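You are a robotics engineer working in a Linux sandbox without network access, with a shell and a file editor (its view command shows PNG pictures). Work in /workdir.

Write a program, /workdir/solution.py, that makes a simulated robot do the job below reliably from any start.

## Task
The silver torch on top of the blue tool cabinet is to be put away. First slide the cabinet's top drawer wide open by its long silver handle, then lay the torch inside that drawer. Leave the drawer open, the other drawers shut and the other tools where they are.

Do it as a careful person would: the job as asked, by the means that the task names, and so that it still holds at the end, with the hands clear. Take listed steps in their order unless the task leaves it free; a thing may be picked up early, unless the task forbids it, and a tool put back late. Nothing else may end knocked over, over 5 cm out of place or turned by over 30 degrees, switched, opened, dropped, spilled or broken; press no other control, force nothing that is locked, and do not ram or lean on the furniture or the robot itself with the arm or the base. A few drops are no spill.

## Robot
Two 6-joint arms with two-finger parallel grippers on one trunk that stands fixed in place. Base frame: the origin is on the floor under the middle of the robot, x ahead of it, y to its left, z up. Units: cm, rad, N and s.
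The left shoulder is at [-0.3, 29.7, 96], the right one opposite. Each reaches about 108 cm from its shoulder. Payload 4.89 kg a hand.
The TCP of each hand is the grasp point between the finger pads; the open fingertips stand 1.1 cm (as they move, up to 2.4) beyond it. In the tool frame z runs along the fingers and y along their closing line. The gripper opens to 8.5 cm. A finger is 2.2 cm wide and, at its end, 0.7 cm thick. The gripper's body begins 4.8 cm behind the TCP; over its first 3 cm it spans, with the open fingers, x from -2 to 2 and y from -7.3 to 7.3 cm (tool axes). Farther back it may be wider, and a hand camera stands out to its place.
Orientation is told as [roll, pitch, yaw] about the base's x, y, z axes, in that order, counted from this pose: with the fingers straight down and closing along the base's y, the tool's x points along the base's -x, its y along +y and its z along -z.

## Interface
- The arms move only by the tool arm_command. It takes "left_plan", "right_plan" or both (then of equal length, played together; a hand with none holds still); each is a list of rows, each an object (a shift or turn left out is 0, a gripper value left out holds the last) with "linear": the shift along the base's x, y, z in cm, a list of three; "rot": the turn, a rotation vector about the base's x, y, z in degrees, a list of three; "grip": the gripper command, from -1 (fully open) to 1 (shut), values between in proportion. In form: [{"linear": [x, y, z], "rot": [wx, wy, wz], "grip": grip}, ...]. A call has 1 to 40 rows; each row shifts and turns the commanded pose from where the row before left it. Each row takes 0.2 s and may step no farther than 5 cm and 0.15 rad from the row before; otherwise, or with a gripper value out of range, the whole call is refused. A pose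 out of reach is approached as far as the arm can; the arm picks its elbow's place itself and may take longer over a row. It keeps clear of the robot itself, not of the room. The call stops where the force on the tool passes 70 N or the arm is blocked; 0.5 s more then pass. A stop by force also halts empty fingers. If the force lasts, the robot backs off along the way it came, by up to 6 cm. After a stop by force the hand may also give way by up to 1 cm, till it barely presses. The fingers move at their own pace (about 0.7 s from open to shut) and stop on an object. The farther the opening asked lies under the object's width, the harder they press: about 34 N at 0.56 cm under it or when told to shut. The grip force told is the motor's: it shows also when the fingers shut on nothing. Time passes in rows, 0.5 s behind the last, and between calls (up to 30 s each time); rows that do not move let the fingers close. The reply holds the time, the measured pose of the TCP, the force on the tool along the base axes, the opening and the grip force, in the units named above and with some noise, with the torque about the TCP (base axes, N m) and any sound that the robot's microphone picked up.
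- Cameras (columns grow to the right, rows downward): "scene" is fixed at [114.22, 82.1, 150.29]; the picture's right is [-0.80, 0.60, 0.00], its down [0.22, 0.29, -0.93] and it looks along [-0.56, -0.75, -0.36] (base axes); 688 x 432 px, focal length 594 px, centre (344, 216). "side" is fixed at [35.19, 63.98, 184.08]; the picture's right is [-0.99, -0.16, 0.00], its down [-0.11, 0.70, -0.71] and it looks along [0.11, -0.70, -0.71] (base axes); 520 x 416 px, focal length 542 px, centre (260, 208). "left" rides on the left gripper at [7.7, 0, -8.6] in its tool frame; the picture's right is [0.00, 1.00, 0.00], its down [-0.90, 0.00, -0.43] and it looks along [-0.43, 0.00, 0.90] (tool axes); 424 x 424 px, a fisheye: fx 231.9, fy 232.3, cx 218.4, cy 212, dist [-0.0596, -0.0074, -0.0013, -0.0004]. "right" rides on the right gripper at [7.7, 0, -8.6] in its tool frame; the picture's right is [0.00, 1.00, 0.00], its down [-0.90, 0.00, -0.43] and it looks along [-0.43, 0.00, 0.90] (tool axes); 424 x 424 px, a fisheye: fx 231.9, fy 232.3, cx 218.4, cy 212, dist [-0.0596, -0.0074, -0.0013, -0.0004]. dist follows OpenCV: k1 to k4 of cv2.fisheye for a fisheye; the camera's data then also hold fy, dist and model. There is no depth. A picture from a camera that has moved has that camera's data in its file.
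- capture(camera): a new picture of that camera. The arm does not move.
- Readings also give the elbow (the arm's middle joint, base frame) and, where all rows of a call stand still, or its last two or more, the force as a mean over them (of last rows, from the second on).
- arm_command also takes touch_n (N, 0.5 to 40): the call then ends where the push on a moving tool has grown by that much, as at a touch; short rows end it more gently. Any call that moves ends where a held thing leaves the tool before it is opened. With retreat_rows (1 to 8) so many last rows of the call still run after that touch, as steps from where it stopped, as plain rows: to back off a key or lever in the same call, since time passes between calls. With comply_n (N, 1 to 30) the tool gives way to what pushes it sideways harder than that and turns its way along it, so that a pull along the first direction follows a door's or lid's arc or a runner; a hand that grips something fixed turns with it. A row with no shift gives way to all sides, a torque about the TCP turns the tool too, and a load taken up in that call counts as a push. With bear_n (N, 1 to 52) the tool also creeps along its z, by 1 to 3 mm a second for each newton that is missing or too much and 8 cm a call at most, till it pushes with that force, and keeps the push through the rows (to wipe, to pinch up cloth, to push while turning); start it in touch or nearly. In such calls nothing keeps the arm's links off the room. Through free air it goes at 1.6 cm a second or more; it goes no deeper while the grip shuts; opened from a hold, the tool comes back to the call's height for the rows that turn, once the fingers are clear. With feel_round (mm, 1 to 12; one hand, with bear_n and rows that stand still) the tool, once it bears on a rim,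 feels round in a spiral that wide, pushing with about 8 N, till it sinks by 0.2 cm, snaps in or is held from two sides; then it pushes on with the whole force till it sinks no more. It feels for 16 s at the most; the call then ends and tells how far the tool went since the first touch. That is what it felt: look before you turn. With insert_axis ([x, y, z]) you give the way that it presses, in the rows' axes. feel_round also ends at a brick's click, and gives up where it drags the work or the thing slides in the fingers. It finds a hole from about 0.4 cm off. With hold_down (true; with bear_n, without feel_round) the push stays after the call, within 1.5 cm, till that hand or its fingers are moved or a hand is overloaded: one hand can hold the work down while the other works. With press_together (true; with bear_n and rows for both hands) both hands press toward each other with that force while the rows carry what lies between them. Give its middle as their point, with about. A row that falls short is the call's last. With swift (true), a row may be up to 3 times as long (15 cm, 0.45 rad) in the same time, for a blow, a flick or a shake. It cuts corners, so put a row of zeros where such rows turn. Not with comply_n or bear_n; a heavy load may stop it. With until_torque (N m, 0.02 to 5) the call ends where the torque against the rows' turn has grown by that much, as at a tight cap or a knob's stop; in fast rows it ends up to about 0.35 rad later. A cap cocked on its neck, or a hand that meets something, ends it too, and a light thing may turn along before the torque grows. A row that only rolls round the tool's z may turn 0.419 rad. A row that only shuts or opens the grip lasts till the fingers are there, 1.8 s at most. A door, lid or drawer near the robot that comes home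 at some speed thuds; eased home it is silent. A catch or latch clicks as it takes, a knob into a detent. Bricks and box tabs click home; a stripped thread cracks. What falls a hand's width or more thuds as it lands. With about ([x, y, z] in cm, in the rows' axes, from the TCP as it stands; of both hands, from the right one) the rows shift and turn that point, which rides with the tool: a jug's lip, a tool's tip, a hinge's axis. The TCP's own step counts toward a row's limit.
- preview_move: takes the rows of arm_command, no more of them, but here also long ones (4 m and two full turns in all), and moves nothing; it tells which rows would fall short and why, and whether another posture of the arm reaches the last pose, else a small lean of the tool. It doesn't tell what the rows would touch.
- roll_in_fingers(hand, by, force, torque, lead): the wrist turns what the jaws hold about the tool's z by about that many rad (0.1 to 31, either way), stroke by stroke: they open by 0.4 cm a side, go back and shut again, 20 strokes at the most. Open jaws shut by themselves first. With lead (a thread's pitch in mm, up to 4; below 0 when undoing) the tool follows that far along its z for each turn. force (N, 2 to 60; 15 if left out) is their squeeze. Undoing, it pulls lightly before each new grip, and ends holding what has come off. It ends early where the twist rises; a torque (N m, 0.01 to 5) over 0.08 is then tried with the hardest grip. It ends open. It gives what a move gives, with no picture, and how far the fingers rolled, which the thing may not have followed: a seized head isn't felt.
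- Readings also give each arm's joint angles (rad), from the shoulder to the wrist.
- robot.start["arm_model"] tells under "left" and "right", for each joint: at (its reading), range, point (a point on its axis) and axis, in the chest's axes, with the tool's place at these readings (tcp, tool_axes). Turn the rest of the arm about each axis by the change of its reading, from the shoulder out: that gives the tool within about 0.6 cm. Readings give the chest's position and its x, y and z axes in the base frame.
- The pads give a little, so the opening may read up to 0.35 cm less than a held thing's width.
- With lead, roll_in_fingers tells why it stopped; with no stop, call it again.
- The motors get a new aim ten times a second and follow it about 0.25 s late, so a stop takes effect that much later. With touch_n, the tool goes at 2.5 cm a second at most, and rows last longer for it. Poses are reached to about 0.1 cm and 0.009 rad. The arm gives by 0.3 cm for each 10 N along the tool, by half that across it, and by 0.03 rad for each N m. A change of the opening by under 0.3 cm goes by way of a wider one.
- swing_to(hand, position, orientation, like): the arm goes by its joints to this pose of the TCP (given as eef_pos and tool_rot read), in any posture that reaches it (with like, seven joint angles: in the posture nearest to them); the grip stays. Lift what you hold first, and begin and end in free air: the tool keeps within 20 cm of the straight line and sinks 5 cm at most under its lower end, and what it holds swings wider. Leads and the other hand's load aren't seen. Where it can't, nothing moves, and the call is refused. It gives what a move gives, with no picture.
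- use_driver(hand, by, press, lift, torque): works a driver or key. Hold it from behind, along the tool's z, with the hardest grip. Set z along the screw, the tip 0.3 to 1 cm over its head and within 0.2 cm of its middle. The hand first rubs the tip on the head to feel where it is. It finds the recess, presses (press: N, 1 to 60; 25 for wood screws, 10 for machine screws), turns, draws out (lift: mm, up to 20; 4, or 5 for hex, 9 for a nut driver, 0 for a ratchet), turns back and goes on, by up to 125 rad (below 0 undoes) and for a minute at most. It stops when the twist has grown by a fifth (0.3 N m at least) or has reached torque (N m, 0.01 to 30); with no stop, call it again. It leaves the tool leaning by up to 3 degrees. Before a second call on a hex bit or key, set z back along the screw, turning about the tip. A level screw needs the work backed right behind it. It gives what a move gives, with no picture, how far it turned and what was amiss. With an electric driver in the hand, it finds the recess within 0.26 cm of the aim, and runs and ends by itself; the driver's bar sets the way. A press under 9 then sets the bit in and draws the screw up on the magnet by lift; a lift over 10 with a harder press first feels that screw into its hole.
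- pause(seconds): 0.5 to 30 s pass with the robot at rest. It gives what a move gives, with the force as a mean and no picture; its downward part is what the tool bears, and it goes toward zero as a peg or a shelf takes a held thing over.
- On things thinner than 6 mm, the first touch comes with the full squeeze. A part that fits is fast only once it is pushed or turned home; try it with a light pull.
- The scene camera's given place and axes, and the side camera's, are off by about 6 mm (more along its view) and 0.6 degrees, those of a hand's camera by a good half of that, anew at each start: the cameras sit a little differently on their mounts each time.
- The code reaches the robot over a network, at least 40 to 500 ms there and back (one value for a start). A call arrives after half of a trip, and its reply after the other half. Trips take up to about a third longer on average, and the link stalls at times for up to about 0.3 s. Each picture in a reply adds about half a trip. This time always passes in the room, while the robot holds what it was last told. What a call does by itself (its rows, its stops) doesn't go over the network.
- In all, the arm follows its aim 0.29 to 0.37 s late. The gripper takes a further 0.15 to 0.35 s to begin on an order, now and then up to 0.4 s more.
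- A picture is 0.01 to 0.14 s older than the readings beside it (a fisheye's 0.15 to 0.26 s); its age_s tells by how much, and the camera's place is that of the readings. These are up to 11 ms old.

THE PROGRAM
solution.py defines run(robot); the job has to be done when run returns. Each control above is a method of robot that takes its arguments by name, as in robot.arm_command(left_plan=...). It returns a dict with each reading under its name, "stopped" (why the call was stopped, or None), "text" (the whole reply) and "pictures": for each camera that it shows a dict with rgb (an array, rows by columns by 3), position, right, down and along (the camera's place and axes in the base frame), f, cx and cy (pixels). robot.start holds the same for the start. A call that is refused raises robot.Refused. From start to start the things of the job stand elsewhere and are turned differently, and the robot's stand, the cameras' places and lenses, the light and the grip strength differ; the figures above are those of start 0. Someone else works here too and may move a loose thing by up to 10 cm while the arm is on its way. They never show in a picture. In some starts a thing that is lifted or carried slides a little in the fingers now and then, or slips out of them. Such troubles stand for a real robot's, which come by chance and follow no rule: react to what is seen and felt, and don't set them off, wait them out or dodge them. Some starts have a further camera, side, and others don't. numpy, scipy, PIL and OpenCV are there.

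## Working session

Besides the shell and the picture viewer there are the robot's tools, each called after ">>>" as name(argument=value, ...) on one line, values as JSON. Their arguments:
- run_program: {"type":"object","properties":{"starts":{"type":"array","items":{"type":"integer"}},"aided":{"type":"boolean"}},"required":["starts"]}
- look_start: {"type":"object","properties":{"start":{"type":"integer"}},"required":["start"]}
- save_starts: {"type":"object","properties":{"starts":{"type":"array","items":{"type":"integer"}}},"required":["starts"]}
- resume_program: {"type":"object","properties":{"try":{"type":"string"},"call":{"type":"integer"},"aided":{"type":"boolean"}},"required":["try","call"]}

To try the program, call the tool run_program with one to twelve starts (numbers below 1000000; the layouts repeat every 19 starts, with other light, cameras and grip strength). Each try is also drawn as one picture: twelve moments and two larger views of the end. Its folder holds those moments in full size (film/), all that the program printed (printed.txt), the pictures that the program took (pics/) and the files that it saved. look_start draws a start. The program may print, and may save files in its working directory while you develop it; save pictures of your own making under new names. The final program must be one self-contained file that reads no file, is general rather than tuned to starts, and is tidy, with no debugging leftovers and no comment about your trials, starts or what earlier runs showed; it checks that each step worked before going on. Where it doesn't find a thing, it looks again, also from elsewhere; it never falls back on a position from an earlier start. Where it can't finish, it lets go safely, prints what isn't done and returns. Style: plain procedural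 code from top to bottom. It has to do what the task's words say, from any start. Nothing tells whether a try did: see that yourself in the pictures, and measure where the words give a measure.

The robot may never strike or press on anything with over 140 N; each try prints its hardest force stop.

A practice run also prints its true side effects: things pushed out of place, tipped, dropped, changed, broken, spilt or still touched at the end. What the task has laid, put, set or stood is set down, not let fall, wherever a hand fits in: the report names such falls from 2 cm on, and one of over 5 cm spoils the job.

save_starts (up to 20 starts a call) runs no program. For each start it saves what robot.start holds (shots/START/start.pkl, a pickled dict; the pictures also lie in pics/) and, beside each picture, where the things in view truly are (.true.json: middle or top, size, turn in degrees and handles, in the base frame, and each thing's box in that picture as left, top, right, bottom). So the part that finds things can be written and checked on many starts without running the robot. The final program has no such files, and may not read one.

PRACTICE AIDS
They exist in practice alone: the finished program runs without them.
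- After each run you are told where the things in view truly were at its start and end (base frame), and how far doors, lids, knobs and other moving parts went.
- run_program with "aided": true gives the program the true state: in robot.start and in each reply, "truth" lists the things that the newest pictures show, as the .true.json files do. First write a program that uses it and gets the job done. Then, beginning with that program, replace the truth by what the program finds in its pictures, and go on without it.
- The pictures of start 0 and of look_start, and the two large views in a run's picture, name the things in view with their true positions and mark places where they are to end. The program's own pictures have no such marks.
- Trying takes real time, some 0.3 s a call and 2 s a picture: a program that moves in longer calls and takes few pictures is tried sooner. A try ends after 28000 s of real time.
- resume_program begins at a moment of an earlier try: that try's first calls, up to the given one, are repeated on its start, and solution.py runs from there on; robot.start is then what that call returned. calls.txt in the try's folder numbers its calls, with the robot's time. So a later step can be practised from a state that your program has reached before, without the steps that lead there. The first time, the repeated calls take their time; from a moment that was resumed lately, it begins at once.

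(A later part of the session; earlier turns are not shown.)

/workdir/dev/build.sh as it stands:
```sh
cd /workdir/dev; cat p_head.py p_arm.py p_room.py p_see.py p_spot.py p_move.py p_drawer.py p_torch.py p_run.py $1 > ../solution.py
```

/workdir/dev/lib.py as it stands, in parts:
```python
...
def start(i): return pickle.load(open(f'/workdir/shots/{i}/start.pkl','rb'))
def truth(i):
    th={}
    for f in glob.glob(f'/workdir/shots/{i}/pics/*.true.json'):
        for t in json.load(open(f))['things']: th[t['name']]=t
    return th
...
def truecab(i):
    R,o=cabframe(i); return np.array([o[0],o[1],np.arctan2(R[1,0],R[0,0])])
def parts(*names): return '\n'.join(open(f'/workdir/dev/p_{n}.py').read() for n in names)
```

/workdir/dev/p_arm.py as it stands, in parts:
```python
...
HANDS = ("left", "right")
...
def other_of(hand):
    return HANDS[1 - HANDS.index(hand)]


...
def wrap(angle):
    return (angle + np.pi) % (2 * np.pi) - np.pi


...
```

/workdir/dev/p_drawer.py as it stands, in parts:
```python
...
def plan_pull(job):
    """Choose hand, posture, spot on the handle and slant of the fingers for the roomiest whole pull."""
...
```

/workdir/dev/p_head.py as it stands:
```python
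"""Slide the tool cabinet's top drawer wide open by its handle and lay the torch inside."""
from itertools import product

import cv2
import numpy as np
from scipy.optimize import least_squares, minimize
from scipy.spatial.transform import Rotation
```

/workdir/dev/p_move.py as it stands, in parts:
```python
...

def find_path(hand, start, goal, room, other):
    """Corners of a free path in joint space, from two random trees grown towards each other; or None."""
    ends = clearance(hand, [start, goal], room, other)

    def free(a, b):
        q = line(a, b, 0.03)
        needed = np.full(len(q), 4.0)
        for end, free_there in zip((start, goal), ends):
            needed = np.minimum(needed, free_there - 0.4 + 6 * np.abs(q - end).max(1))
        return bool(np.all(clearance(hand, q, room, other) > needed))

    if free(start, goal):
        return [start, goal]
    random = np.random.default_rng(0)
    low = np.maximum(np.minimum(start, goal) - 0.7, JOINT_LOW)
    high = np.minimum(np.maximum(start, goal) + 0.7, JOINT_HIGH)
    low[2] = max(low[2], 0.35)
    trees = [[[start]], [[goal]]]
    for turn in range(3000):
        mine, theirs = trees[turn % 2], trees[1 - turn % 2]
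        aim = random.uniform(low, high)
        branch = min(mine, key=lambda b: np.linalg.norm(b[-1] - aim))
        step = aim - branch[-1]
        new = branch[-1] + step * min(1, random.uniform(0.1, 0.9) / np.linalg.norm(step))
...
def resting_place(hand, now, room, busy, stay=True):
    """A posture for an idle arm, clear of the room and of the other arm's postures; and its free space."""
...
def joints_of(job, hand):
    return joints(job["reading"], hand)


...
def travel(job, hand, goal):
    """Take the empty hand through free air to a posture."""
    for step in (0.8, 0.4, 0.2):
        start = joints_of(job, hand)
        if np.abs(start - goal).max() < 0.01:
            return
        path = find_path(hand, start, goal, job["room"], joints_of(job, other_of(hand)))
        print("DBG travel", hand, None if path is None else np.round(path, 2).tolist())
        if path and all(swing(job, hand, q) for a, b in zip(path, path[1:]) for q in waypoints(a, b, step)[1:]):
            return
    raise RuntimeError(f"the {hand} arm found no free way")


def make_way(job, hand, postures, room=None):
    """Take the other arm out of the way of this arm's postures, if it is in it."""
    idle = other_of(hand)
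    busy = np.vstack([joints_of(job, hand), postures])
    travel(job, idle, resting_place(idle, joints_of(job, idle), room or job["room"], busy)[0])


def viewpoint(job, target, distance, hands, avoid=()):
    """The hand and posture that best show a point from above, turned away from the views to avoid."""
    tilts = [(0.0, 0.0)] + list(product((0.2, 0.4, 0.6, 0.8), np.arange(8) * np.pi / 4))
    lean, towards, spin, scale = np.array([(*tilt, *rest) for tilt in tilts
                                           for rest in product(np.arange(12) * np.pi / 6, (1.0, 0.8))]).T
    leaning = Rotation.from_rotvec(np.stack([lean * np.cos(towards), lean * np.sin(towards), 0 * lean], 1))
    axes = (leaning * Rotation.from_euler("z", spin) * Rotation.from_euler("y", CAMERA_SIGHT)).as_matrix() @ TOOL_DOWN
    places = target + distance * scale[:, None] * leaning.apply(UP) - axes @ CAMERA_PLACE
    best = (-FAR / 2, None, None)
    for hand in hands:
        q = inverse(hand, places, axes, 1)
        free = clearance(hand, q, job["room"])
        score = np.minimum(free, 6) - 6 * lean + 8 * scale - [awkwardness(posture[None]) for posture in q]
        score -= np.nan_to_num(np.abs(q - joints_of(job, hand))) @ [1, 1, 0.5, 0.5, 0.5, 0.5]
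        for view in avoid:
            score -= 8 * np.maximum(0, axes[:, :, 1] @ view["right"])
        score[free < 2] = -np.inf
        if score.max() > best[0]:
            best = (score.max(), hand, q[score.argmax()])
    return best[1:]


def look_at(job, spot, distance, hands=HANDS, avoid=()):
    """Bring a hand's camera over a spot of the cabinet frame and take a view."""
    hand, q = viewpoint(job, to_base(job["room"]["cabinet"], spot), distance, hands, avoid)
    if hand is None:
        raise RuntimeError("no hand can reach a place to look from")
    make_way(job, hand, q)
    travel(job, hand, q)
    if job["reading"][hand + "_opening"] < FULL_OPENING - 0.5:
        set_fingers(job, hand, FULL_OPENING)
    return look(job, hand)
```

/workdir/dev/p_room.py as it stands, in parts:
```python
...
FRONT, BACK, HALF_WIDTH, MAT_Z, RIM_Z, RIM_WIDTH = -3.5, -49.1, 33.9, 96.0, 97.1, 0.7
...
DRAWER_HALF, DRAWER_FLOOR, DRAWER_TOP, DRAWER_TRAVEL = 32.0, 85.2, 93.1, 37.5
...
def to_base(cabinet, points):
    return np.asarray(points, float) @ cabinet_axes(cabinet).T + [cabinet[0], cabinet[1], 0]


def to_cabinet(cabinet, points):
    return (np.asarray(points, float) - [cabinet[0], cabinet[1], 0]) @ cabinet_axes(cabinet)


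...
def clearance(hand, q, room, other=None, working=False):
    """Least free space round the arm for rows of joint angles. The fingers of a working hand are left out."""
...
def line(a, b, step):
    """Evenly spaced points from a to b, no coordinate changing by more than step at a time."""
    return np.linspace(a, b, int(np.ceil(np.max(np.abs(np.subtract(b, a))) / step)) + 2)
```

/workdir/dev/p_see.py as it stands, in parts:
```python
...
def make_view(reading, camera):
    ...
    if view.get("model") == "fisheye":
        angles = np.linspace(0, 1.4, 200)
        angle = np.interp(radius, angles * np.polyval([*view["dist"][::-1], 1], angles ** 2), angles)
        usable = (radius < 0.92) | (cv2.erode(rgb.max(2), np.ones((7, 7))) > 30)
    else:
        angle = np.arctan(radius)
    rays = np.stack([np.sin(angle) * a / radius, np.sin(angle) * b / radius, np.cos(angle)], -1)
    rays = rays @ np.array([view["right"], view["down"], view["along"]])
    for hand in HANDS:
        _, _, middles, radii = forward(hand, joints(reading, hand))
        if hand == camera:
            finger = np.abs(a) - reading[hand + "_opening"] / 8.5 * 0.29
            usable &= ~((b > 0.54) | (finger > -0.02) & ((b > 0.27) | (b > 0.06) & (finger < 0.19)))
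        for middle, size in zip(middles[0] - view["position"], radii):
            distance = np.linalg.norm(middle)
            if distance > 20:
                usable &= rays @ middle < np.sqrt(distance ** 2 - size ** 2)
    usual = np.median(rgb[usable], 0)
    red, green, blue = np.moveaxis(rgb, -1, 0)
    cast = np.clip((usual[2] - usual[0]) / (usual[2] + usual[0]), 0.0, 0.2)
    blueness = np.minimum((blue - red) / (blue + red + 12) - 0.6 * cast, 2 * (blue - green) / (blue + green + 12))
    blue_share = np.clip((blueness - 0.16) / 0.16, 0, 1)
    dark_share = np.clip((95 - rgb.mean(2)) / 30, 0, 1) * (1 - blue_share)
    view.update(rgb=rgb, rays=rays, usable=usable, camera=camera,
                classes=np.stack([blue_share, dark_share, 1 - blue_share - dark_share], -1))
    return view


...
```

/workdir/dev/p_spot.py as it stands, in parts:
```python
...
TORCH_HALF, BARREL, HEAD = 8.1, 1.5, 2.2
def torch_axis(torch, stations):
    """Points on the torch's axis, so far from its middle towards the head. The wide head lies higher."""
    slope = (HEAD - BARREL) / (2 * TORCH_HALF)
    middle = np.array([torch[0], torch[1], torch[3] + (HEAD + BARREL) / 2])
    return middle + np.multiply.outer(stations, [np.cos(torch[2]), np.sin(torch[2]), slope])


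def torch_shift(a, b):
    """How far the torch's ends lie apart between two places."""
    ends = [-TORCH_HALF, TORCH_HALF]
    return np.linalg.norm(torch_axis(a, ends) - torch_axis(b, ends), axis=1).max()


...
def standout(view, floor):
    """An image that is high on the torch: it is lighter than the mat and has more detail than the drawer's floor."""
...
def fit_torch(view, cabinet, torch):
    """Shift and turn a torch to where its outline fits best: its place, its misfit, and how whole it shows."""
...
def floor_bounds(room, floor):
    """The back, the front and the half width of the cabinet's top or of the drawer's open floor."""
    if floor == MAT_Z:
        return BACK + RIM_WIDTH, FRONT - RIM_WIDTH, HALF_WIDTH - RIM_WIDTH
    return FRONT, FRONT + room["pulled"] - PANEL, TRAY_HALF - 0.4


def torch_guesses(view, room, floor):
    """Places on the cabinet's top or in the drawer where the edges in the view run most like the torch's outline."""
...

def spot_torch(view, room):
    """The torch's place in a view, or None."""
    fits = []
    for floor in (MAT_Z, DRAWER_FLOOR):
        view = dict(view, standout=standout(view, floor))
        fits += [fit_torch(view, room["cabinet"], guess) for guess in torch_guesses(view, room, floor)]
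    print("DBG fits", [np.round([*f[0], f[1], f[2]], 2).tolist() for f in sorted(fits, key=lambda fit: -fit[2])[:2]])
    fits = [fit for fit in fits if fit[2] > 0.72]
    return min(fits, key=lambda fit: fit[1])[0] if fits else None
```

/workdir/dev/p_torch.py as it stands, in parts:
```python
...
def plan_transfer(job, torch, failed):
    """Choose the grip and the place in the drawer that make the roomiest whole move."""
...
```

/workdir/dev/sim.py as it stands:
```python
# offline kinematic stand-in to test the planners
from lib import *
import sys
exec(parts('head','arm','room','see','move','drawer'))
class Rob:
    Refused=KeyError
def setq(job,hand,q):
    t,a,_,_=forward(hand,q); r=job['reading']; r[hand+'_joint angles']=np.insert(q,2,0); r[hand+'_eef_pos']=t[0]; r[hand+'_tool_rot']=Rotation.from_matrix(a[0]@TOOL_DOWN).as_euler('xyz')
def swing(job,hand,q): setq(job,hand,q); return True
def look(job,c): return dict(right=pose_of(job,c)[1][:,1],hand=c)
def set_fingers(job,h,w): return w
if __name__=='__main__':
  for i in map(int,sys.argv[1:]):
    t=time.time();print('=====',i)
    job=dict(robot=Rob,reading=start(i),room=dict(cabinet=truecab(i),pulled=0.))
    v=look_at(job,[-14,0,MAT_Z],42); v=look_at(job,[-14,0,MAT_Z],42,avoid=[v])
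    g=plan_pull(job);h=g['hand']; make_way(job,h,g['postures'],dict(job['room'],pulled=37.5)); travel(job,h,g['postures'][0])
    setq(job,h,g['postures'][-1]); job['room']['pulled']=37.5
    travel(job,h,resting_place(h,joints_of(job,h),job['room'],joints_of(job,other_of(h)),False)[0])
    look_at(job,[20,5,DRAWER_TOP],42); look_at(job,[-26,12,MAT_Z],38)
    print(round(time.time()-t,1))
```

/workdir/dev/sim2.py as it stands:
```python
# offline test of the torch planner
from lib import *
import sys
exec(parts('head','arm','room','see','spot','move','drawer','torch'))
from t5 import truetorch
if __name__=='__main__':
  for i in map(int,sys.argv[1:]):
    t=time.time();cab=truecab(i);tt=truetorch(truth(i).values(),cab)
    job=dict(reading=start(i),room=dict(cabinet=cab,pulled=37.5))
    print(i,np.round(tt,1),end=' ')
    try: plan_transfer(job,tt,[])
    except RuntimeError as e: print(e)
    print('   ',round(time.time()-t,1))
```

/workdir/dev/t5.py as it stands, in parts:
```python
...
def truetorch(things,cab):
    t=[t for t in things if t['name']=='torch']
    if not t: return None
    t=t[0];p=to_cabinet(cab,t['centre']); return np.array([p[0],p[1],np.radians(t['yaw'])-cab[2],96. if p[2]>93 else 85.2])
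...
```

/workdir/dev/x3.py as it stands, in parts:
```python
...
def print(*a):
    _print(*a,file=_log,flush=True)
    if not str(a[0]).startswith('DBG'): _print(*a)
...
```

```bash
cd /workdir/runs; grep -v "joints allow" 010_start14/dbg.txt | grep -v "DBG travel" | cut -c1-260; cat 010_start14/printed.txt | head -30
```

```text
DBG coarse [59.37532712 55.41104138  3.15545796]
DBG view 1 left t 12.0 [([-21.8, 23.62, 98.2], 0.7)]
DBG fine [59.80688223 55.60752898  3.14138391] 25049.2890625 0.7474164633964403
DBG view 2 left t 20.0 [([-21.7, 23.5, 98.2], 0.72)]
DBG fine [59.93932606 54.15588395  3.14379367] 47603.0078125 0.729726949328571
DBG pull 2.6 1.1 {'hand': 'right', 'wrist': -1, 'side': 1, 'slant': np.float64(-0.6981317007977318), 'along': np.float64(25.0)}
DBG pull 2.8 1.1 {'hand': 'right', 'wrist': -1, 'side': -1, 'slant': np.float64(-0.6981317007977318), 'along': np.float64(25.0)}
DBG felt 0.3888064900007664 False
DBG pulled 2.1387142103021346 None [6.0, -0.1, 0.1] 2.36 21.2
DBG pulled 18.858739740930044 None [4.7, 1.1, 0.4] 2.36 20.8
DBG pulled 35.03872255918634 None [4.3, -0.5, 1.7] 2.36 20.8
DBG pulled 37.89878166214002 stopped in row 14 (right hand): the force on the tool changed by as much as was asked; the commanded pose now lies on the row's line, as far along as the tool got [0.1, -0.1, 0.5] 2.36 20.2
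DBG view 3 left t 101.7 [([-21.51, 22.1, 98.2], 0.71)]
DBG seen 36.75 37.5
DBG view 4 left t 108.5 [([-21.51, 22.1, 98.2], 0.71)]
DBG fits [[-21.44, 22.09, 0.7, 96.0, -0.9, 0.95], [-21.31, 22.19, 3.91, 96.0, -0.78, 0.79]]
DBG plan 6.8 {'tilt': 0.0, 'roll': 0.0, 'skew': 0.0, 'side': 1, 'station': -2.6, 'width': 6, 'short': 0.92, 'hand': 'left', 'goal': [14.6, 8.0, 0.7, 85.2]}
DBG view 5 left t 117.2 [([-21.51, 22.1, 98.2], 0.71)]
DBG fits [[-21.28, 22.44, 0.73, 96.0, -0.86, 0.89], [-20.99, 22.7, 3.8, 96.0, -0.73, 0.63]]
DBG down [-0.09 -0.05 -0.05] None [-0.3, -0.7, -0.3]
DBG shut 2.95 20.8 [0.2, 0.0, 0.0]
DBG carried False stopped in row 12 (left hand): the held thing left the tool; the commanded pose is now the measured one 0.02 [2.4, 0.2, -0.9]
DBG view 6 left t 141.9 [([-11.42, 16.38, 98.0], 0.77)]
DBG fits [[-11.41, 16.65, 0.72, 96.0, -0.94, 1.0], [-10.96, 17.17, 3.92, 96.0, -0.76, 0.85]]
DBG plan 6.8 {'tilt': 0.0, 'roll': 0.0, 'skew': 0.0, 'side': 1, 'station': -2.6, 'width': 6, 'short': 0.92, 'hand': 'left', 'goal': [14.6, 8.0, 0.72, 85.2]}
DBG view 7 left t 153.6 [([-11.42, 16.38, 98.0], 0.77)]
DBG fits [[-11.02, 17.2, 0.69, 96.0, -0.84, 0.88], [-11.21, 16.95, 3.93, 96.0, -0.75, 0.71]]
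DBG down [ 0.05  0.03 -0.02] None [0.0, 0.1, 0.4]
DBG shut 2.95 20.9 [-0.5, -0.3, -0.2]
DBG carried False stopped in row 6 (left hand): the held thing left the tool; the commanded pose is now the measured one 0.0 [0.0, -1.3, 1.0]
DBG view 8 left t 177.6 [([-11.93, 15.68, 98.0], 0.73)]
DBG fits [[-12.1, 16.01, 0.7, 96.0, -0.9, 1.0], [-11.92, 16.14, 3.86, 96.0, -0.78, 0.81]]
DBG plan 6.8 {'tilt': 0.0, 'roll': 0.0, 'skew': 0.0, 'side': 1, 'station': -2.6, 'width': 6, 'short': 0.92, 'hand': 'left', 'goal': [14.6, 8.0, 0.7, 85.2]}
DBG view 9 left t 187.2 [([-11.93, 15.68, 98.0], 0.73)]
DBG fits [[-11.6, 16.25, 3.89, 96.0, -0.77, 0.75], [-11.91, 16.11, 0.66, 96.0, -0.8, 0.74]]
DBG down [-0.01  0.02 -0.06] None [0.2, -0.7, -0.4]
DBG shut 2.97 20.8 [0.5, -0.4, 0.6]
DBG carried False stopped in row 14 (left hand): the held thing left the tool; the commanded pose is now the measured one 0.01 [0.0, 0.4, -0.4]
DBG view 10 left t 215.5 [([10.76, 8.43, 87.0], 0.78)]
DBG fits [[10.54, 9.08, 0.76, 85.2, -0.87, 0.95], [10.83, 9.01, 3.93, 85.2, -0.73, 0.77]]
DBG plan 6.8 {'tilt': 0.0, 'roll': 0.0, 'skew': 0.0, 'side': 1, 'station': -2.6, 'width': 6, 'short': 0.92, 'hand': 'left', 'goal': [14.6, 8.0, 0.76, 85.2]}
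DBG view 11 left t 224.0 [([10.76, 8.43, 87.0], 0.78)]
DBG fits [[10.83, 9.23, 0.75, 85.2, -0.71, 0.8], [11.35, 9.0, 3.93, 85.2, -0.69, 0.62]]
DBG down [ 0.04 -0.08 -0.04] None [0.2, 1.2, 0.1]
DBG shut 2.96 20.9 [0.7, 0.8, 0.2]
DBG carried True None 2.96 [0.0, 0.2, -2.8]
DBG set [ 0.02  0.07 -0.02] stopped in row 12 (left hand): the force on the tool changed by as much as was asked; the commanded pose now lies on the row's line, as far along as the tool got [0.3, 0.4, -1.9] 2.96
DBG view 12 left t 253.4 [([14.36, 7.22, 87.0], 0.82)]
DBG fits [[14.13, 7.87, 0.78, 85.2, -0.86, 0.89], [14.36, 7.79, 3.94, 85.2, -0.75, 0.77]]
Done: the torch lies in the open top drawer.
Done: the torch lies in the open top drawer.
```

```bash
cd /workdir/runs; for s in 2 11 15 1 3; do echo == $s; grep -E "DBG (pulled|felt|seen)" 010_start$s/dbg.txt | cut -c1-200; done; grep -h "DBG set" 0[01][08]_*/dbg.txt | cut -c1-200; grep -h "DBG shut" 0[01][08]_*/dbg.txt
```

```text
== 2
DBG felt -0.12129563988139136 False
DBG pulled 1.6040403945152921 None [3.7, -3.5, -4.2] 2.35 35.6
DBG pulled 18.92102401154287 None [-0.6, -5.4, -7.6] 2.35 36.0
DBG pulled 35.064245782896855 None [-1.1, -4.7, -7.0] 2.35 35.7
DBG pulled 35.11372695731501 stopped in row 1 (left hand): the force on the tool changed by as much as was asked; the commanded pose now lies on the row's line, as far along as the tool got [-3.4, 0.2
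DBG seen 35.25 35.11372695731501
== 11
DBG felt 0.29010505052110425 False
DBG pulled 2.2063556118603866 None [1.7, -4.4, -0.5] 2.39 43.0
DBG pulled 18.795070903393352 None [2.1, -4.1, -8.4] 2.39 42.3
DBG pulled 34.9312534905567 None [1.3, -2.9, -4.6] 2.39 42.5
DBG pulled 35.00902750637229 stopped in row 2 (left hand): the force on the tool changed by as much as was asked; the commanded pose now lies on the row's line, as far along as the tool got [-2.6, 0.2
DBG seen 34.5 35.00902750637229
== 15
DBG felt -0.0023709056430343267 False
DBG pulled 1.8361692640639176 None [2.5, -3.8, -7.1] 2.36 37.0
DBG pulled 18.91269806438499 None [-1.1, -4.1, -7.4] 2.36 36.8
DBG pulled 35.02756440717588 None [-1.0, -4.5, -4.4] 2.36 36.5
DBG pulled 35.480145358227944 stopped in row 4 (left hand): the force on the tool changed by as much as was asked; the commanded pose now lies on the row's line, as far along as the tool got [-1.3, 2.
DBG seen 35.25 35.480145358227944
== 1
DBG felt 0.31879075545706037 False
DBG pulled 2.0935672970280925 None [4.5, -4.4, -2.1] 2.35 39.1
DBG pulled 18.79540941513464 None [0.4, -3.0, -3.3] 2.35 38.6
DBG pulled 35.02343618483952 None [4.2, -1.6, -2.3] 2.35 38.8
DBG pulled 37.85898012208043 stopped in row 14 (left hand): the force on the tool changed by as much as was asked; the commanded pose now lies on the row's line, as far along as the tool got [0.7, -0.
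DBG seen 37.0 37.5
== 3
DBG felt 0.3194247979990559 False
DBG pulled 2.136691836754016 None [3.9, -3.2, 1.8] 2.33 20.1
DBG pulled 18.75370543620975 None [2.9, -1.5, 1.6] 2.33 20.5
DBG pulled 35.151518698428944 None [3.3, -2.7, 1.1] 2.33 20.8
DBG pulled 37.85972922068556 stopped in row 14 (left hand): the force on the tool changed by as much as was asked; the commanded pose now lies on the row's line, as far along as the tool got [1.1, -0.
DBG seen 37.5 37.5
DBG set [-0.04  0.06  0.03] stopped in row 11 (right hand): the force on the tool changed by as much as was asked; the commanded pose now lies on the row's line, as far along as the tool got [-0.8, 0.
DBG set [ 0.09 -0.02 -0.  ] stopped in row 12 (left hand): the force on the tool changed by as much as was asked; the commanded pose now lies on the row's line, as far along as the tool got [0.4, 0.3,
DBG set [-0.08  0.1  -0.1 ] stopped in row 12 (left hand): the force on the tool changed by as much as was asked; the commanded pose now lies on the row's line, as far along as the tool got [-0.8, 0.2
DBG set [0.16 0.06 0.03] stopped in row 13 (right hand): the force on the tool changed by as much as was asked; the commanded pose now lies on the row's line, as far along as the tool got [-0.5, 0.2, 
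DBG set [ 0.06 -0.02  0.04] stopped in row 13 (right hand): the force on the tool changed by as much as was asked; the commanded pose now lies on the row's line, as far along as the tool got [0.7, -0.
DBG set [ 0.06 -0.11  0.17] stopped in row 11 (right hand): the force on the tool changed by as much as was asked; the commanded pose now lies on the row's line, as far along as the tool got [-0.1, 0.
DBG set [0.07 0.01 0.13] stopped in row 11 (right hand): the force on the tool changed by as much as was asked; the commanded pose now lies on the row's line, as far along as the tool got [0.6, -0.3, 
DBG set [0.05 0.02 0.05] stopped in row 11 (right hand): the force on the tool changed by as much as was asked; the commanded pose now lies on the row's line, as far along as the tool got [0.0, -0.1, 
DBG set [ 0.02  0.07 -0.02] stopped in row 12 (left hand): the force on the tool changed by as much as was asked; the commanded pose now lies on the row's line, as far along as the tool got [0.3, 0.4,
DBG set [ 0.01 -0.02 -0.01] stopped in row 12 (right hand): the force on the tool changed by as much as was asked; the commanded pose now lies on the row's line, as far along as the tool got [0.5, -0.
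DBG set [-0.03  0.02 -0.01] stopped in row 12 (right hand): the force on the tool changed by as much as was asked; the commanded pose now lies on the row's line, as far along as the tool got [0.1, 0.3
DBG set [0.08 0.13 0.08] stopped in row 13 (right hand): the force on the tool changed by as much as was asked; the commanded pose now lies on the row's line, as far along as the tool got [-0.2, 0.8, 
DBG set [0.11 0.09 0.14] stopped in row 11 (right hand): the force on the tool changed by as much as was asked; the commanded pose now lies on the row's line, as far along as the tool got [0.1, 0.5, 0
DBG set [ 0.15 -0.05  0.07] stopped in row 11 (right hand): the force on the tool changed by as much as was asked; the commanded pose now lies on the row's line, as far along as the tool got [0.1, -0.
DBG set [-0.06  0.04  0.1 ] stopped in row 11 (right hand): the force on the tool changed by as much as was asked; the commanded pose now lies on the row's line, as far along as the tool got [0.2, 0.0
DBG set [ 0.14 -0.02  0.1 ] stopped in row 12 (right hand): the force on the tool changed by as much as was asked; the commanded pose now lies on the row's line, as far along as the tool got [0.6, 0.1
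DBG shut 2.97 33.3 [0.1, -0.6, -0.8]
DBG shut 2.99 32.5 [-0.3, 0.2, -0.2]
DBG shut 2.85 22.3 [0.1, -0.8, -0.2]
DBG shut 2.88 38.2 [-0.4, -0.6, -0.6]
DBG shut 2.96 38.8 [-0.3, 0.1, 1.2]
DBG shut 2.97 42.2 [0.0, 0.8, 1.3]
DBG shut 0.0 22.0 [0.1, -1.1, -0.7]
DBG shut 2.97 27.0 [-0.7, 1.0, 0.6]
DBG shut 3.0 20.9 [0.7, 0.3, 0.7]
DBG shut 2.95 20.8 [0.2, 0.0, 0.0]
DBG shut 2.95 20.9 [-0.5, -0.3, -0.2]
DBG shut 2.97 20.8 [0.5, -0.4, 0.6]
DBG shut 2.96 20.9 [0.7, 0.8, 0.2]
DBG shut 3.01 36.5 [0.4, 0.9, 0.9]
DBG shut 2.93 35.5 [0.2, -0.3, 0.3]
DBG shut 2.95 20.8 [-0.1, -1.0, 0.6]
DBG shut 2.92 26.5 [1.0, 0.6, 0.5]
DBG shut 2.96 37.3 [0.0, 0.8, 3.0]
DBG shut 0.03 28.0 [0.4, 0.2, 0.1]
DBG shut 2.99 38.4 [-0.6, -0.5, 0.1]
DBG shut 2.96 38.0 [-0.3, 0.7, 1.1]
```

```bash
cd /workdir/dev; cat lib.py; cat sim4.py; cat sim3.py
```

```text
import pickle,json,glob,numpy as np,cv2
from PIL import Image, ImageDraw
def start(i): return pickle.load(open(f'/workdir/shots/{i}/start.pkl','rb'))
def truth(i):
    th={}
    for f in glob.glob(f'/workdir/shots/{i}/pics/*.true.json'):
        for t in json.load(open(f))['things']: th[t['name']]=t
    return th
def cabframe(i):
    d=truth(i)['top tool cabinet drawer']; a=np.array(d['axis'],float); a/=np.linalg.norm(a)
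    R=np.stack([a,np.cross([0,0,1],a),[0,0,1]],1); o=np.array(d['handles'][0]); o[2]=0
    return R,o
def project(p,P):
    d=np.asarray(P,float)-p['position']; x=d@p['right']; y=d@p['down']; z=d@p['along']
    if p.get('model')=='fisheye':
        r=np.hypot(x,y)+1e-9; t=np.arctan2(r,z); k=p['dist']; td=t*(1+k[0]*t**2+k[1]*t**4+k[2]*t**6+k[3]*t**8)
        return np.stack([p['cx']+p['f']*td*x/r,p['cy']+p['fy']*td*y/r],-1),t<1.1
    return np.stack([p['cx']+p['f']*x/z,p['cy']+p['f']*y/z],-1),z>1
def warp(p,P):
    uv,ok=project(p,P); h,w=p['rgb'].shape[:2]
    ok=ok&(uv[...,0]>0)&(uv[...,0]<w-1)&(uv[...,1]>0)&(uv[...,1]<h-1)
    return cv2.remap(p['rgb'],uv[...,0].astype('f4')-0.5,uv[...,1].astype('f4')-0.5,cv2.INTER_LINEAR),ok
def grid(im,u0,v0,su,sv,step=5):
    im=Image.fromarray(im.astype('u1')); d=ImageDraw.Draw(im); W,H=im.size
    for u in range(-300,300,step):
        x=(u-u0)/su
        if 0<=x<W: d.line([(x,0),(x,8)],fill='yellow'); d.text((x+1,8),str(u),fill='yellow')
    for v in range(-300,300,step):
        y=(v-v0)/sv
        if 0<=y<H: d.line([(0,y),(8,y)],fill='yellow'); d.text((9,y-5),str(v),fill='yellow')
    return im
import os,time
ALL=sorted(int(d) for d in os.listdir('/workdir/shots'))
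def truecab(i):
    R,o=cabframe(i); return np.array([o[0],o[1],np.arctan2(R[1,0],R[0,0])])
def parts(*names): return '\n'.join(open(f'/workdir/dev/p_{n}.py').read() for n in names)
# offline: whole sequence of planned motions, with the least model clearance of every travel
import sim
from sim import *
exec(parts('spot','torch'),sim.__dict__)
from t5 import truetorch
import io,contextlib
worst=[]
def swing2(job,hand,q):
    a=joints_of(job,hand);c=clearance(hand,line(a,q,0.02),job['room'],joints_of(job,other_of(hand)));worst.append(c.min());setq(job,hand,q);return True
sim.swing=swing2
for i in map(int,sys.argv[1:]):
    t=time.time();out=[]
    def note(n): out.append(f'{n} {min(worst+[99]):.1f}/{len(worst)}');worst.clear()
    job=dict(robot=Rob,reading=start(i),room=dict(cabinet=truecab(i),pulled=0.))
    try:
      with contextlib.redirect_stdout(io.StringIO()):
        v=look_at(job,[-14,0,MAT_Z],42); v=look_at(job,[-14,0,MAT_Z],42,avoid=[v]);note('survey')
        g=plan_pull(job);h=g['hand']; make_way(job,h,g['postures'],dict(job['room'],pulled=37.5)); travel(job,h,g['postures'][0]);note('handle')
        setq(job,h,g['postures'][-1]); job['room']['pulled']=37.5
        travel(job,h,resting_place(h,joints_of(job,h),job['room'],joints_of(job,other_of(h)),False)[0]);note('leave')
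        look_at(job,[20,5,DRAWER_TOP],42); look_at(job,[-26,16,MAT_Z],38);note('look')
        p=sim.plan_transfer(job,truetorch(truth(i).values(),truecab(i)),[]);h=p['hand'];make_way(job,h,p['postures']);travel(job,h,p['postures'][0]);note('hover')
        setq(job,h,p['postures'][-3]);look_at(job,[*p['goal'][:2],DRAWER_FLOOR],38);note('end')
    except RuntimeError as e: out.append(str(e))
    print(i,*out,round(time.time()-t,1),flush=True)
from sim2 import *
import sim2,io,contextlib
rng=np.random.default_rng(int(sys.argv[1]))
for i in map(int,sys.argv[3:]):
    cab=truecab(i);t0=truetorch(truth(i).values(),cab);job=dict(reading=start(i),room=dict(cabinet=cab,pulled=37.5));out=[];n=0;t=time.time()
    while n<int(sys.argv[2]):
        a=rng.uniform(0,6.28);d=rng.uniform(6,10);tt=t0+[d*np.cos(a),d*np.sin(a),rng.uniform(-.5,.5),0]
        e=torch_axis(tt,[-8.35,8.35])
        if np.abs(e[:,1]).max()>31 or e[:,0].min()<-46 or e[:,0].max()>-6.5: continue
        n+=1
        try:
            with contextlib.redirect_stdout(io.StringIO()): p=plan_transfer(job,tt,[])
            out.append('s' if p['skew'] else '.')
        except RuntimeError: out.append(f'[{tt[0]:.0f},{tt[1]:.0f},{np.degrees(tt[2]+cab[2])%180:.0f}]')
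    print(i,''.join(out),round((time.time()-t)/n,1),flush=True)
```

```bash
cd /workdir/dev; cat sim.py; python3 - <<'EOF'
from lib import *
exec(parts('head','arm','room'))
from t5 import truetorch
for i in range(19):
    c=truecab(i);s=start(i)
    o=to_cabinet(c,[0,0,0]);t=truetorch(truth(i).values(),c)
    print(i,'robot in cab frame',np.round(o[:2],1),'heading',round(np.degrees(wrap(-c[2]))),'torch',np.round(t[:2],1),round(np.degrees(wrap(t[2]))),'hands',np.round(s['left_eef_pos']),np.round(s['right_eef_pos']))
for i in (19,20,21,38,1010,5000,70001):
    c=truecab(i);s=start(i)
    o=to_cabinet(c,[0,0,0]);t=truetorch(truth(i).values(),c)
    print(i,i%19,'robot in cab frame',np.round(o[:2],1),'heading',round(np.degrees(wrap(-c[2]))),'torch',np.round(t[:2],1),round(np.degrees(wrap(t[2]))),'hands',np.round(s['left_eef_pos']),np.round(s['right_eef_pos']))
EOF
```

```text
# offline kinematic stand-in to test the planners
from lib import *
import sys
exec(parts('head','arm','room','see','move','drawer'))
class Rob:
    Refused=KeyError
def setq(job,hand,q):
    t,a,_,_=forward(hand,q); r=job['reading']; r[hand+'_joint angles']=np.insert(q,2,0); r[hand+'_eef_pos']=t[0]; r[hand+'_tool_rot']=Rotation.from_matrix(a[0]@TOOL_DOWN).as_euler('xyz')
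def swing(job,hand,q): setq(job,hand,q); return True
def look(job,c): return dict(right=pose_of(job,c)[1][:,1],hand=c)
def set_fingers(job,h,w): return w
if __name__=='__main__':
  for i in map(int,sys.argv[1:]):
    t=time.time();print('=====',i)
    job=dict(robot=Rob,reading=start(i),room=dict(cabinet=truecab(i),pulled=0.))
    v=look_at(job,[-14,0,MAT_Z],42); v=look_at(job,[-14,0,MAT_Z],42,avoid=[v])
    g=plan_pull(job);h=g['hand']; make_way(job,h,g['postures'],dict(job['room'],pulled=37.5)); travel(job,h,g['postures'][0])
    setq(job,h,g['postures'][-1]); job['room']['pulled']=37.5
    travel(job,h,resting_place(h,joints_of(job,h),job['room'],joints_of(job,other_of(h)),False)[0])
    look_at(job,[20,5,DRAWER_TOP],42); look_at(job,[-26,12,MAT_Z],38)
    print(round(time.time()-t,1))
0 robot in cab frame [54.8 45. ] heading -135 torch [-18.5  17.8] -158 hands [ 37.  11. 126.] [ 49. -27. 124.]
1 robot in cab frame [54.8 45. ] heading -135 torch [-31.6  23.1] 68 hands [ 38.   8. 128.] [ 49. -28. 124.]
2 robot in cab frame [54.8 50. ] heading -135 torch [-41.   18.2] 137 hands [ 46.  12. 121.] [ 34. -18. 129.]
3 robot in cab frame [54.8 45. ] heading -135 torch [-23.4  18.7] 100 hands [ 45.  15. 122.] [ 46. -32. 125.]
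4 robot in cab frame [54.8 50. ] heading -135 torch [-37.   24.3] -102 hands [ 38.  10. 127.] [ 47. -30. 126.]
5 robot in cab frame [54.7 55. ] heading -135 torch [-24.2  23.5] 81 hands [ 43.  20. 124.] [ 37. -13. 126.]
6 robot in cab frame [54.8 45. ] heading -135 torch [-25.9  15.3] -180 hands [ 44.  17. 122.] [ 50. -26. 121.]
7 robot in cab frame [59.8 50. ] heading -135 torch [-20.7  19.9] 90 hands [ 37.  12. 127.] [ 42. -21. 127.]
8 robot in cab frame [54.8 50. ] heading -135 torch [-30.6  19.6] 179 hands [ 52.  20. 119.] [ 44. -18. 123.]
9 robot in cab frame [54.8 50. ] heading -135 torch [-20.   21.8] 47 hands [ 36.  15. 127.] [ 48. -29. 124.]
10 robot in cab frame [54.8 55. ] heading -180 torch [-34.4  27. ] 176 hands [ 31.  47. 128.] [ 38.   6. 122.]
11 robot in cab frame [49.8 45. ] heading -135 torch [-38.9  19.9] 111 hands [ 38.   8. 126.] [ 49. -28. 125.]
12 robot in cab frame [54.8 55. ] heading -90 torch [-18.   21.2] 130 hands [ 39.  -1. 122.] [ 39. -41. 129.]
13 robot in cab frame [54.8 50. ] heading -135 torch [-29.5  17.3] 20 hands [ 44.  18. 125.] [ 49. -27. 124.]
14 robot in cab frame [59.8 55. ] heading -180 torch [-21.7  22.9] 41 hands [ 46.  57. 123.] [ 39.   3. 125.]
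15 robot in cab frame [49.8 45. ] heading -135 torch [-36.9  26.3] -36 hands [ 44.  17. 125.] [ 47. -31. 126.]
16 robot in cab frame [54.8 50. ] heading -135 torch [-33.1  19.5] -71 hands [ 45.  16. 122.] [ 50. -25. 123.]
17 robot in cab frame [  9.8 -75. ] heading 90 torch [-35.1  20.1] 5 hands [ 51.  23. 121.] [ 53. -18. 119.]
18 robot in cab frame [59.8 50. ] heading -180 torch [-32.2  14.9] -32 hands [ 36.  43. 128.] [ 38.   6. 116.]
19 0 robot in cab frame [54.8 45. ] heading -135 torch [-18.5  17.8] -158 hands [ 45.  14. 123.] [ 43. -19. 124.]
20 1 robot in cab frame [54.8 45. ] heading -135 torch [-31.6  23.1] 68 hands [ 45.  15. 121.] [ 48. -29. 121.]
21 2 robot in cab frame [54.8 50. ] heading -135 torch [-41.   18.2] 137 hands [ 37.  11. 126.] [ 53. -34. 120.]
38 0 robot in cab frame [54.8 45. ] heading -135 torch [-18.5  17.8] -158 hands [ 37.  11. 126.] [ 42. -22. 127.]
1010 3 robot in cab frame [54.8 45. ] heading -135 torch [-23.4  18.7] 100 hands [ 38.   8. 124.] [ 49. -27. 118.]
5000 3 robot in cab frame [54.8 45. ] heading -135 torch [-23.4  18.7] 100 hands [ 45.  14. 119.] [ 49. -28. 124.]
70001 5 robot in cab frame [54.8 54.9] heading -135 torch [-24.1  23.4] 81 hands [ 35.  16. 129.] [ 42. -23. 126.]
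```

```bash
cd /workdir/dev; grep -v "joints allow" ../runs/010_start11/dbg.txt | cut -c1-420 | head -40; grep -v "joints allow" ../runs/010_start15/dbg.txt | cut -c1-420 | sed -n 6,24p
```

```text
DBG coarse [67.11216586 -3.24331314  2.35957924]
DBG travel right [[0.02, -0.1, 1.38, 1.28, 1.57, 0.02], [0.16, 0.51, 0.59, 1.24, 1.52, 2.79]]
DBG view 1 right t 15.9 [([-38.85, 20.26, 98.2], 1.93)]
DBG fine [66.92404575 -3.55010263  2.35813485] 22954.984375 0.670698291478576
DBG travel right [[0.16, 0.51, 0.59, 1.24, 1.52, 2.79], [0.1, 0.53, 0.56, 1.23, 1.45, 1.14]]
DBG view 2 right t 25.8 [([-38.8, 19.86, 98.2], 1.94)]
DBG fine [67.1075904  -3.40345952  2.3572812 ] 49266.10546875 0.746456143465909
DBG pull 4.0 0.5 {'hand': 'left', 'wrist': -1, 'side': 1, 'slant': np.float64(-0.3490658503988659), 'along': np.float64(20.0)}
DBG travel left [[0.53, -0.05, 1.31, 1.26, 1.57, 0.53], [0.63, 0.31, 1.82, 1.1, -0.15, 1.16], [0.82, 0.45, 2.01, 1.07, -1.66, 1.46], [0.94, 0.55, 1.92, 0.9, -2.07, 1.57]]
DBG felt 0.29010505052110425 False
DBG pulled 2.2063556118603866 None [1.7, -4.4, -0.5] 2.39 43.0
DBG pulled 18.795070903393352 None [2.1, -4.1, -8.4] 2.39 42.3
DBG pulled 34.9312534905567 None [1.3, -2.9, -4.6] 2.39 42.5
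DBG pulled 35.00902750637229 stopped in row 2 (left hand): the force on the tool changed by as much as was asked; the commanded pose now lies on the row's line, as far along as the tool got [-2.6, 0.2, 0.0] 2.39 42.5
DBG travel left [[1.09, 0.14, 2.67, 1.26, -2.22, 1.56], [1.46, 0.12, 2.64, 1.3, -2.29, 1.79], [1.07, -0.22, 2.16, 1.1, -1.09, 1.44], [1.1, 0.0, 1.88, 1.44, -0.36, 1.11], [1.0, -0.1, 1.4, 1.3, 1.57, 1.0]]
DBG travel left [[1.0, -0.1, 1.4, 1.3, 1.57, 1.0], [0.6, -0.1, 1.4, 1.3, 1.57, 0.6]]
DBG travel right [[0.1, 0.53, 0.56, 1.22, 1.45, 1.14], [0.48, 0.55, 0.54, 1.01, 1.44, 1.0]]
DBG view 3 right t 119.4 [([-38.79, 20.06, 98.2], 1.94)]
DBG seen 34.5 35.00902750637229
DBG travel right [[0.48, 0.55, 0.54, 1.01, 1.44, 1.0], [0.08, 0.61, 0.49, 1.09, 1.72, -1.49]]
DBG view 4 right t 130.4 [([-38.79, 20.06, 98.2], 1.94)]
DBG fits [[-38.71, 20.02, 1.94, 96.0, -0.99, 1.0], [-38.7, 20.18, 5.03, 96.0, -0.74, 0.67]]
DBG plan 7.7 {'tilt': 0.0, 'roll': 0.0, 'skew': 0.0, 'side': 1, 'station': -2.6, 'width': 6, 'short': 0.92, 'hand': 'right', 'goal': [13.35, 0.0, 1.94, 85.2]}
DBG travel left [[0.6, -0.1, 1.4, 1.3, 1.57, 0.6], [0.6, -0.1, 1.1, 1.0, 1.57, 0.6]]
DBG travel right [[0.08, 0.61, 0.49, 1.09, 1.72, -1.49], [-0.13, 0.66, 0.85, 1.54, 1.52, 1.6], [-0.19, 0.63, 0.87, 1.51, 1.57, 1.8]]
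DBG view 5 right t 150.9 [([-38.79, 20.06, 98.2], 1.94)]
DBG fits [[-38.88, 20.16, 1.93, 96.0, -0.98, 1.0], [-39.25, 21.02, 5.17, 96.0, -0.72, 0.63]]
DBG down [-0.04 -0.    0.08] None [-0.6, 0.0, -0.4]
DBG shut 2.97 42.2 [0.0, 0.8, 1.3]
DBG carried True None 2.97 [0.6, 0.2, -2.4]
DBG set [ 0.06 -0.11  0.17] stopped in row 11 (right hand): the force on the tool changed by as much as was asked; the commanded pose now lies on the row's line, as far along as the tool got [-0.1, 0.0, -1.3] 2.97
DBG travel right [[0.58, 0.59, 1.22, 1.81, 1.57, 2.57], [0.5, 0.31, 1.27, 1.71, 1.49, 2.6]]
DBG view 6 right t 190.8 [([13.16, -0.01, 87.4], 1.94)]
DBG fits [[13.01, 0.05, 1.94, 85.2, -0.99, 1.0], [12.94, 0.26, 5.16, 85.2, -0.82, 0.78]]
Done: the torch lies in the open top drawer.
DBG view 2 right t 27.0 [([-37.09, 26.55, 98.2], 5.66)]
DBG fine [66.99065569 -3.22542984  2.35379653] 55274.765625 0.8369321536993997
DBG pull 4.0 0.5 {'hand': 'left', 'wrist': -1, 'side': 1, 'slant': np.float64(-0.3490658503988659), 'along': np.float64(20.0)}
DBG travel left [[0.28, -0.1, 1.38, 1.29, 1.57, 0.28], [0.73, 0.38, 2.05, 1.14, -1.52, 1.39], [0.93, 0.54, 1.93, 0.9, -2.07, 1.57]]
DBG felt -0.0023709056430343267 False
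DBG pulled 1.8361692640639176 None [2.5, -3.8, -7.1] 2.36 37.0
DBG pulled 18.91269806438499 None [-1.1, -4.1, -7.4] 2.36 36.8
DBG pulled 35.02756440717588 None [-1.0, -4.5, -4.4] 2.36 36.5
DBG pulled 35.480145358227944 stopped in row 4 (left hand): the force on the tool changed by as much as was asked; the commanded pose now lies on the row's line, as far along as the tool got [-1.3, 2.7, -1.7] 2.36 36.3
DBG travel left [[1.09, 0.13, 2.69, 1.27, -2.23, 1.57], [1.47, 0.12, 2.65, 1.3, -2.29, 1.8], [1.07, -0.22, 2.16, 1.1, -1.09, 1.44], [1.11, 0.0, 1.88, 1.44, -0.36, 1.11], [1.0, -0.1, 1.4, 1.3, 1.57, 1.0]]
DBG travel left [[1.0, -0.1, 1.4, 1.3, 1.57, 1.0], [0.6, -0.1, 1.4, 1.3, 1.57, 0.6]]
DBG travel right [[0.1, 0.54, 0.55, 1.23, 1.45, 1.15], [0.49, 0.56, 0.54, 1.01, 1.44, 1.01]]
DBG view 3 right t 125.5 [([-37.1, 26.33, 98.2], 5.66)]
DBG seen 35.25 35.480145358227944
DBG travel right [[0.49, 0.55, 0.54, 1.02, 1.44, 1.01], [0.08, 0.61, 0.5, 1.1, 1.72, -1.49]]
DBG view 4 right t 138.4 [([-37.1, 26.33, 98.2], 5.66)]
DBG fits [[-36.97, 26.16, 5.66, 96.0, -0.96, 1.0], [-36.97, 26.18, 5.66, 96.0, -0.96, 1.0]]
DBG plan 9.7 {'tilt': 0.79, 'roll': 0.0, 'skew': 0.0, 'side': 1, 'station': -2.6, 'width': 6, 'short': 1.42, 'hand': 'right', 'goal': [13.59, 0.0, 6.71, 85.2]}
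DBG travel left [[0.6, -0.1, 1.4, 1.3, 1.57, 0.6], [0.6, -0.1, 1.1, 1.0, 1.57, 0.6]]
```

```bash
cd /workdir/dev; mkdir -p old; cp p_*.py old/; python3 - <<'EOF'
import re
def sub(f,a,b):
    s=open(f).read(); assert s.count(a)==1,(f,a,s.count(a)); open(f,'w').write(s.replace(a,b))

sub('p_head.py','import least_squares, minimize','import minimize')
sub('p_see.py',"usable=usable, camera=camera,\n                classes=","usable=usable,\n                classes=")

# ---- torch detector
s=open('p_spot.py').read()
s=s[:s.index('def spot_torch')]+'''def lies_within(room, torch):
    """Whether the torch keeps between the drawer's walls, or hangs over the top's rim by its ends at most."""
    back, front, half = floor_bounds(room, torch[3])
    x, y, _ = torch_axis(torch, [-TORCH_HALF, TORCH_HALF]).T
    return np.min([x - back, front - x, half - np.abs(y)]) > (-5 if torch[3] == MAT_Z else 0.7)


def spot_torch(view, room, expected=None):
    """The torch's place in a view, or None. Where it is expected, a fainter outline will do."""
    best = (-0.74, None)
    for floor in (MAT_Z, DRAWER_FLOOR):
        view = dict(view, standout=standout(view, floor))
        guesses = torch_guesses(view, room, floor)
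        if expected is not None and expected[3] == floor:
            guesses.append(expected)
        for guess in guesses:
            torch, misfit, whole = fit_torch(view, room["cabinet"], guess)
            if misfit < -0.6: print("DBG fit", np.round([*torch, misfit, whole], 2).tolist())
            if expected is not None and torch_shift(torch, expected) < 2.5:
                misfit, whole = misfit - 0.14, whole + 0.25
            if misfit < best[0] and whole > 0.72 and lies_within(room, torch):
                best = (misfit, torch)
    return best[1]
'''
open('p_spot.py','w').write(s)

# ---- planning
sub('p_move.py','def find_path(hand, start, goal, room, other):','def find_path(hand, start, goal, room, other, random):')
sub('p_move.py','    random = np.random.default_rng(0)\n','')
sub('p_move.py','''    for step in (0.8, 0.4, 0.2):
        start''','''    random = np.random.default_rng(0)
    for step in (0.8, 0.4, 0.2):
        start''')
sub('p_move.py','joints_of(job, other_of(hand)))\n        print','joints_of(job, other_of(hand)), random)\n        print')
sub('p_move.py','def viewpoint(job, target, distance, hands, avoid=()):','def viewpoint(job, target, distance, avoid):')
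sub('p_move.py','    for hand in hands:','    for hand in HANDS:')
sub('p_move.py','def look_at(job, spot, distance, hands=HANDS, avoid=()):','def look_at(job, spot, distance, avoid=()):')
sub('p_move.py','distance, hands, avoid)','distance, avoid)')
EOF
cat > sim5.py <<'EOF'
# offline: random stands / torch places, whole sequence of planned motions
import sim
from sim import *
exec(parts('spot','torch'),sim.__dict__)
import io,contextlib
worst=[]
def swing2(job,hand,q):
    a=joints_of(job,hand);c=clearance(hand,line(a,q,0.02),job['room'],joints_of(job,other_of(hand)));worst.append(c.min());setq(job,hand,q);return True
sim.swing=swing2
from t5 import truetorch
rng=np.random.default_rng(int(sys.argv[1]));jit=float(sys.argv[2])
for i in map(int,sys.argv[3:]):
    t=time.time();out=[];t0=[t]
    def note(n): out.append(f'{n} {min(worst+[99]):.1f}/{len(worst)}/{time.time()-t0[0]:.0f}s');worst.clear();t0[0]=time.time()
    c=truecab(i);tt=truetorch(truth(i).values(),c)
    d=jit*rng.integers(-1,2,2)+rng.normal(0,0.2,2);c[:2]=to_base(c,[-d[0],-d[1],0])[:2]
    if jit: tt=tt+[*rng.uniform(-3,3,2),rng.uniform(0,6.28),0];tt[0]=np.clip(tt[0],-40,-15);tt[1]=min(tt[1],24)
    job=dict(robot=Rob,reading=start(i),room=dict(cabinet=c,pulled=0.))
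    try:
      with contextlib.redirect_stdout(io.StringIO()):
        v=look_at(job,[-14,0,MAT_Z],42); v=look_at(job,[-14,0,MAT_Z],42,avoid=[v]);note('survey')
        g=plan_pull(job);h=g['hand']; out.append(f"{h[0]}{g['wrist']} a{g['along']:.0f} s{np.degrees(g['slant']):.0f} e{g['postures'][:,2].max():.2f}")
        make_way(job,h,g['postures'],dict(job['room'],pulled=37.5)); travel(job,h,g['postures'][0]);note('handle')
        setq(job,h,g['postures'][-1]); job['room']['pulled']=37.5
        travel(job,h,resting_place(h,joints_of(job,h),job['room'],joints_of(job,other_of(h)),False)[0]);note('leave')
        look_at(job,[20,5,DRAWER_TOP],42); look_at(job,[-26,16,MAT_Z],38);note('look')
        p=sim.plan_transfer(job,tt,[]);h=p['hand'];make_way(job,h,p['postures']);travel(job,h,p['postures'][0]);note('hover')
        setq(job,h,p['postures'][-3]);look_at(job,[*p['goal'][:2],DRAWER_FLOOR],38);note('end')
    except RuntimeError as e: out.append('!!! '+str(e))
    print(i,np.round(to_cabinet(c,[0,0,0])[:2]),np.round(tt[:2]),*out,flush=True)
EOF
export OMP_NUM_THREADS=1; (python3 sim5.py 1 0 0 2 4 5 7 10 11 12 14 15 17 18 > a.txt &  python3 sim5.py 2 5 0 2 5 7 10 11 12 14 15 17 18 > b.txt; wait); cat a.txt b.txt
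```

```text
0 [55. 45.] [-19.  18.] survey 8.6/9/1s l-1 a-15 s-20 e2.66 handle 4.1/6/6s leave 1.2/6/0s look 8.1/4/0s hover 5.2/5/3s end 6.5/2/0s
2 [55. 50.] [-41.  18.] survey 7.6/7/1s l-1 a-10 s-20 e2.66 handle 4.0/6/6s leave 1.2/6/0s look 5.5/6/1s hover 3.5/5/2s end 6.4/2/0s
4 [55. 50.] [-37.  24.] survey 3.2/7/1s l-1 a-10 s-20 e2.66 handle 4.5/6/8s leave 1.2/6/0s look 5.5/6/1s hover 1.5/7/4s end 5.7/4/0s
5 [55. 55.] [-24.  23.] survey 5.7/8/0s l-1 a-5 s-20 e2.66 handle 4.2/6/6s leave 1.2/6/1s look 5.7/9/1s hover 2.7/9/7s end 6.4/2/0s
7 [60. 50.] [-21.  20.] survey 8.8/11/0s l-1 a0 s-10 e2.67 handle 5.0/5/6s leave 1.4/7/1s look 7.2/4/0s hover 5.2/8/2s end 6.5/2/0s
10 [55. 55.] [-34.  27.] survey 3.5/10/1s r-1 a25 s-40 e1.72 handle 4.5/11/7s leave 0.7/10/1s look 4.0/12/1s hover 5.0/3/4s end 4.8/4/0s
11 [50. 45.] [-39.  20.] survey 5.6/9/1s l-1 a20 s-20 e2.70 handle 4.3/9/7s leave 1.2/12/22s look 6.0/9/1s hover 2.4/9/3s end 6.5/2/0s
12 [55. 55.] [-18.  21.] survey 5.2/8/1s l-1 a15 s-10 e2.08 handle 4.3/9/8s leave 1.3/5/0s look 5.2/5/1s hover 4.2/2/4s end 5.2/2/0s
14 [59. 55.] [-22.  23.] survey 9.2/7/1s r-1 a25 s-40 e1.74 handle 4.6/10/8s leave 0.7/9/1s look 6.3/8/1s hover 5.2/8/3s end 2.8/5/0s
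15 [50. 45.] [-37.  26.] survey 4.0/9/1s l-1 a20 s-20 e2.70 handle 4.5/7/8s leave 1.2/12/21s look 5.9/9/1s hover 2.6/5/3s end 3.3/8/0s
17 [ 10. -75.] [-35.  20.] survey 8.7/9/1s r1 a-15 s-40 e1.15 handle 4.5/4/7s leave 0.7/3/0s look 7.7/5/1s hover 4.0/8/4s end 3.9/3/0s
18 [60. 50.] [-32.  15.] survey 4.3/7/1s r-1 a25 s-30 e1.76 handle 4.7/10/7s leave 1.0/10/1s look 4.2/7/1s hover 5.0/6/3s end 4.0/2/0s
0 [60. 40.] [-21.  18.] survey 8.6/9/1s l-1 a-5 s-10 e2.73 handle 5.0/5/7s leave 1.3/6/3s look 6.6/5/0s hover 5.2/2/2s end 6.5/2/0s
2 [60. 45.] [-40.  19.] survey 8.5/9/1s l-1 a0 s-10 e2.72 handle 4.8/5/7s leave 1.3/7/3s look 9.1/4/1s hover 4.5/5/2s end 6.5/2/0s
5 [60. 55.] [-23.  24.] survey 7.9/8/1s l-1 a0 s-10 e2.59 handle 5.5/5/6s leave 1.4/8/1s look 5.8/5/0s hover 4.0/6/2s end 6.3/2/0s
7 [60. 50.] [-21.  22.] survey 8.8/11/1s l-1 a0 s-10 e2.67 handle 5.0/5/7s leave 1.4/7/1s look 7.0/4/0s hover 4.0/2/2s end 6.5/2/0s
10 [60. 50.] [-33.  24.] survey 3.5/10/1s r-1 a25 s-30 e1.75 handle 4.7/11/6s leave 1.0/10/2s look 4.2/7/1s hover 5.0/4/2s end 2.8/5/0s
11 [55. 40.] [-37.  21.] survey 8.6/9/0s l-1 a10 s-20 e2.72 handle 4.0/9/8s leave 1.2/8/9s look 6.2/5/1s hover 4.4/6/3s end 6.5/5/0s
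12 [55. 55.] [-18.  24.] survey 5.2/7/1s l-1 a15 s-10 e2.09 handle 4.1/8/6s leave 1.3/6/0s look 4.5/4/0s hover 2.6/5/7s end 1.3/2/0s
14 [55. 60.] [-23.  23.] survey 9.3/7/1s r-1 a25 s-50 e1.69 handle 3.8/11/8s leave 0.3/9/1s look 4.3/13/1s hover 4.2/2/13s end 4.2/2/0s
15 [45. 40.] [-37.  24.] survey 4.3/7/1s l-1 a20 s-20 e2.63 handle 3.3/10/11s !!! the left arm found no free way
17 [ 10. -75.] [-34.  20.] survey 8.8/9/1s r1 a-15 s-40 e1.18 handle 4.5/4/5s leave 0.7/3/0s look 7.8/5/1s hover 3.7/7/2s end 6.3/4/0s
18 [65. 45.] [-35.  17.] survey 4.3/8/1s r-1 a20 s-30 e1.78 handle 4.8/12/6s leave 1.0/10/1s look 6.5/6/1s hover 4.2/4/2s end 3.4/6/1s
```

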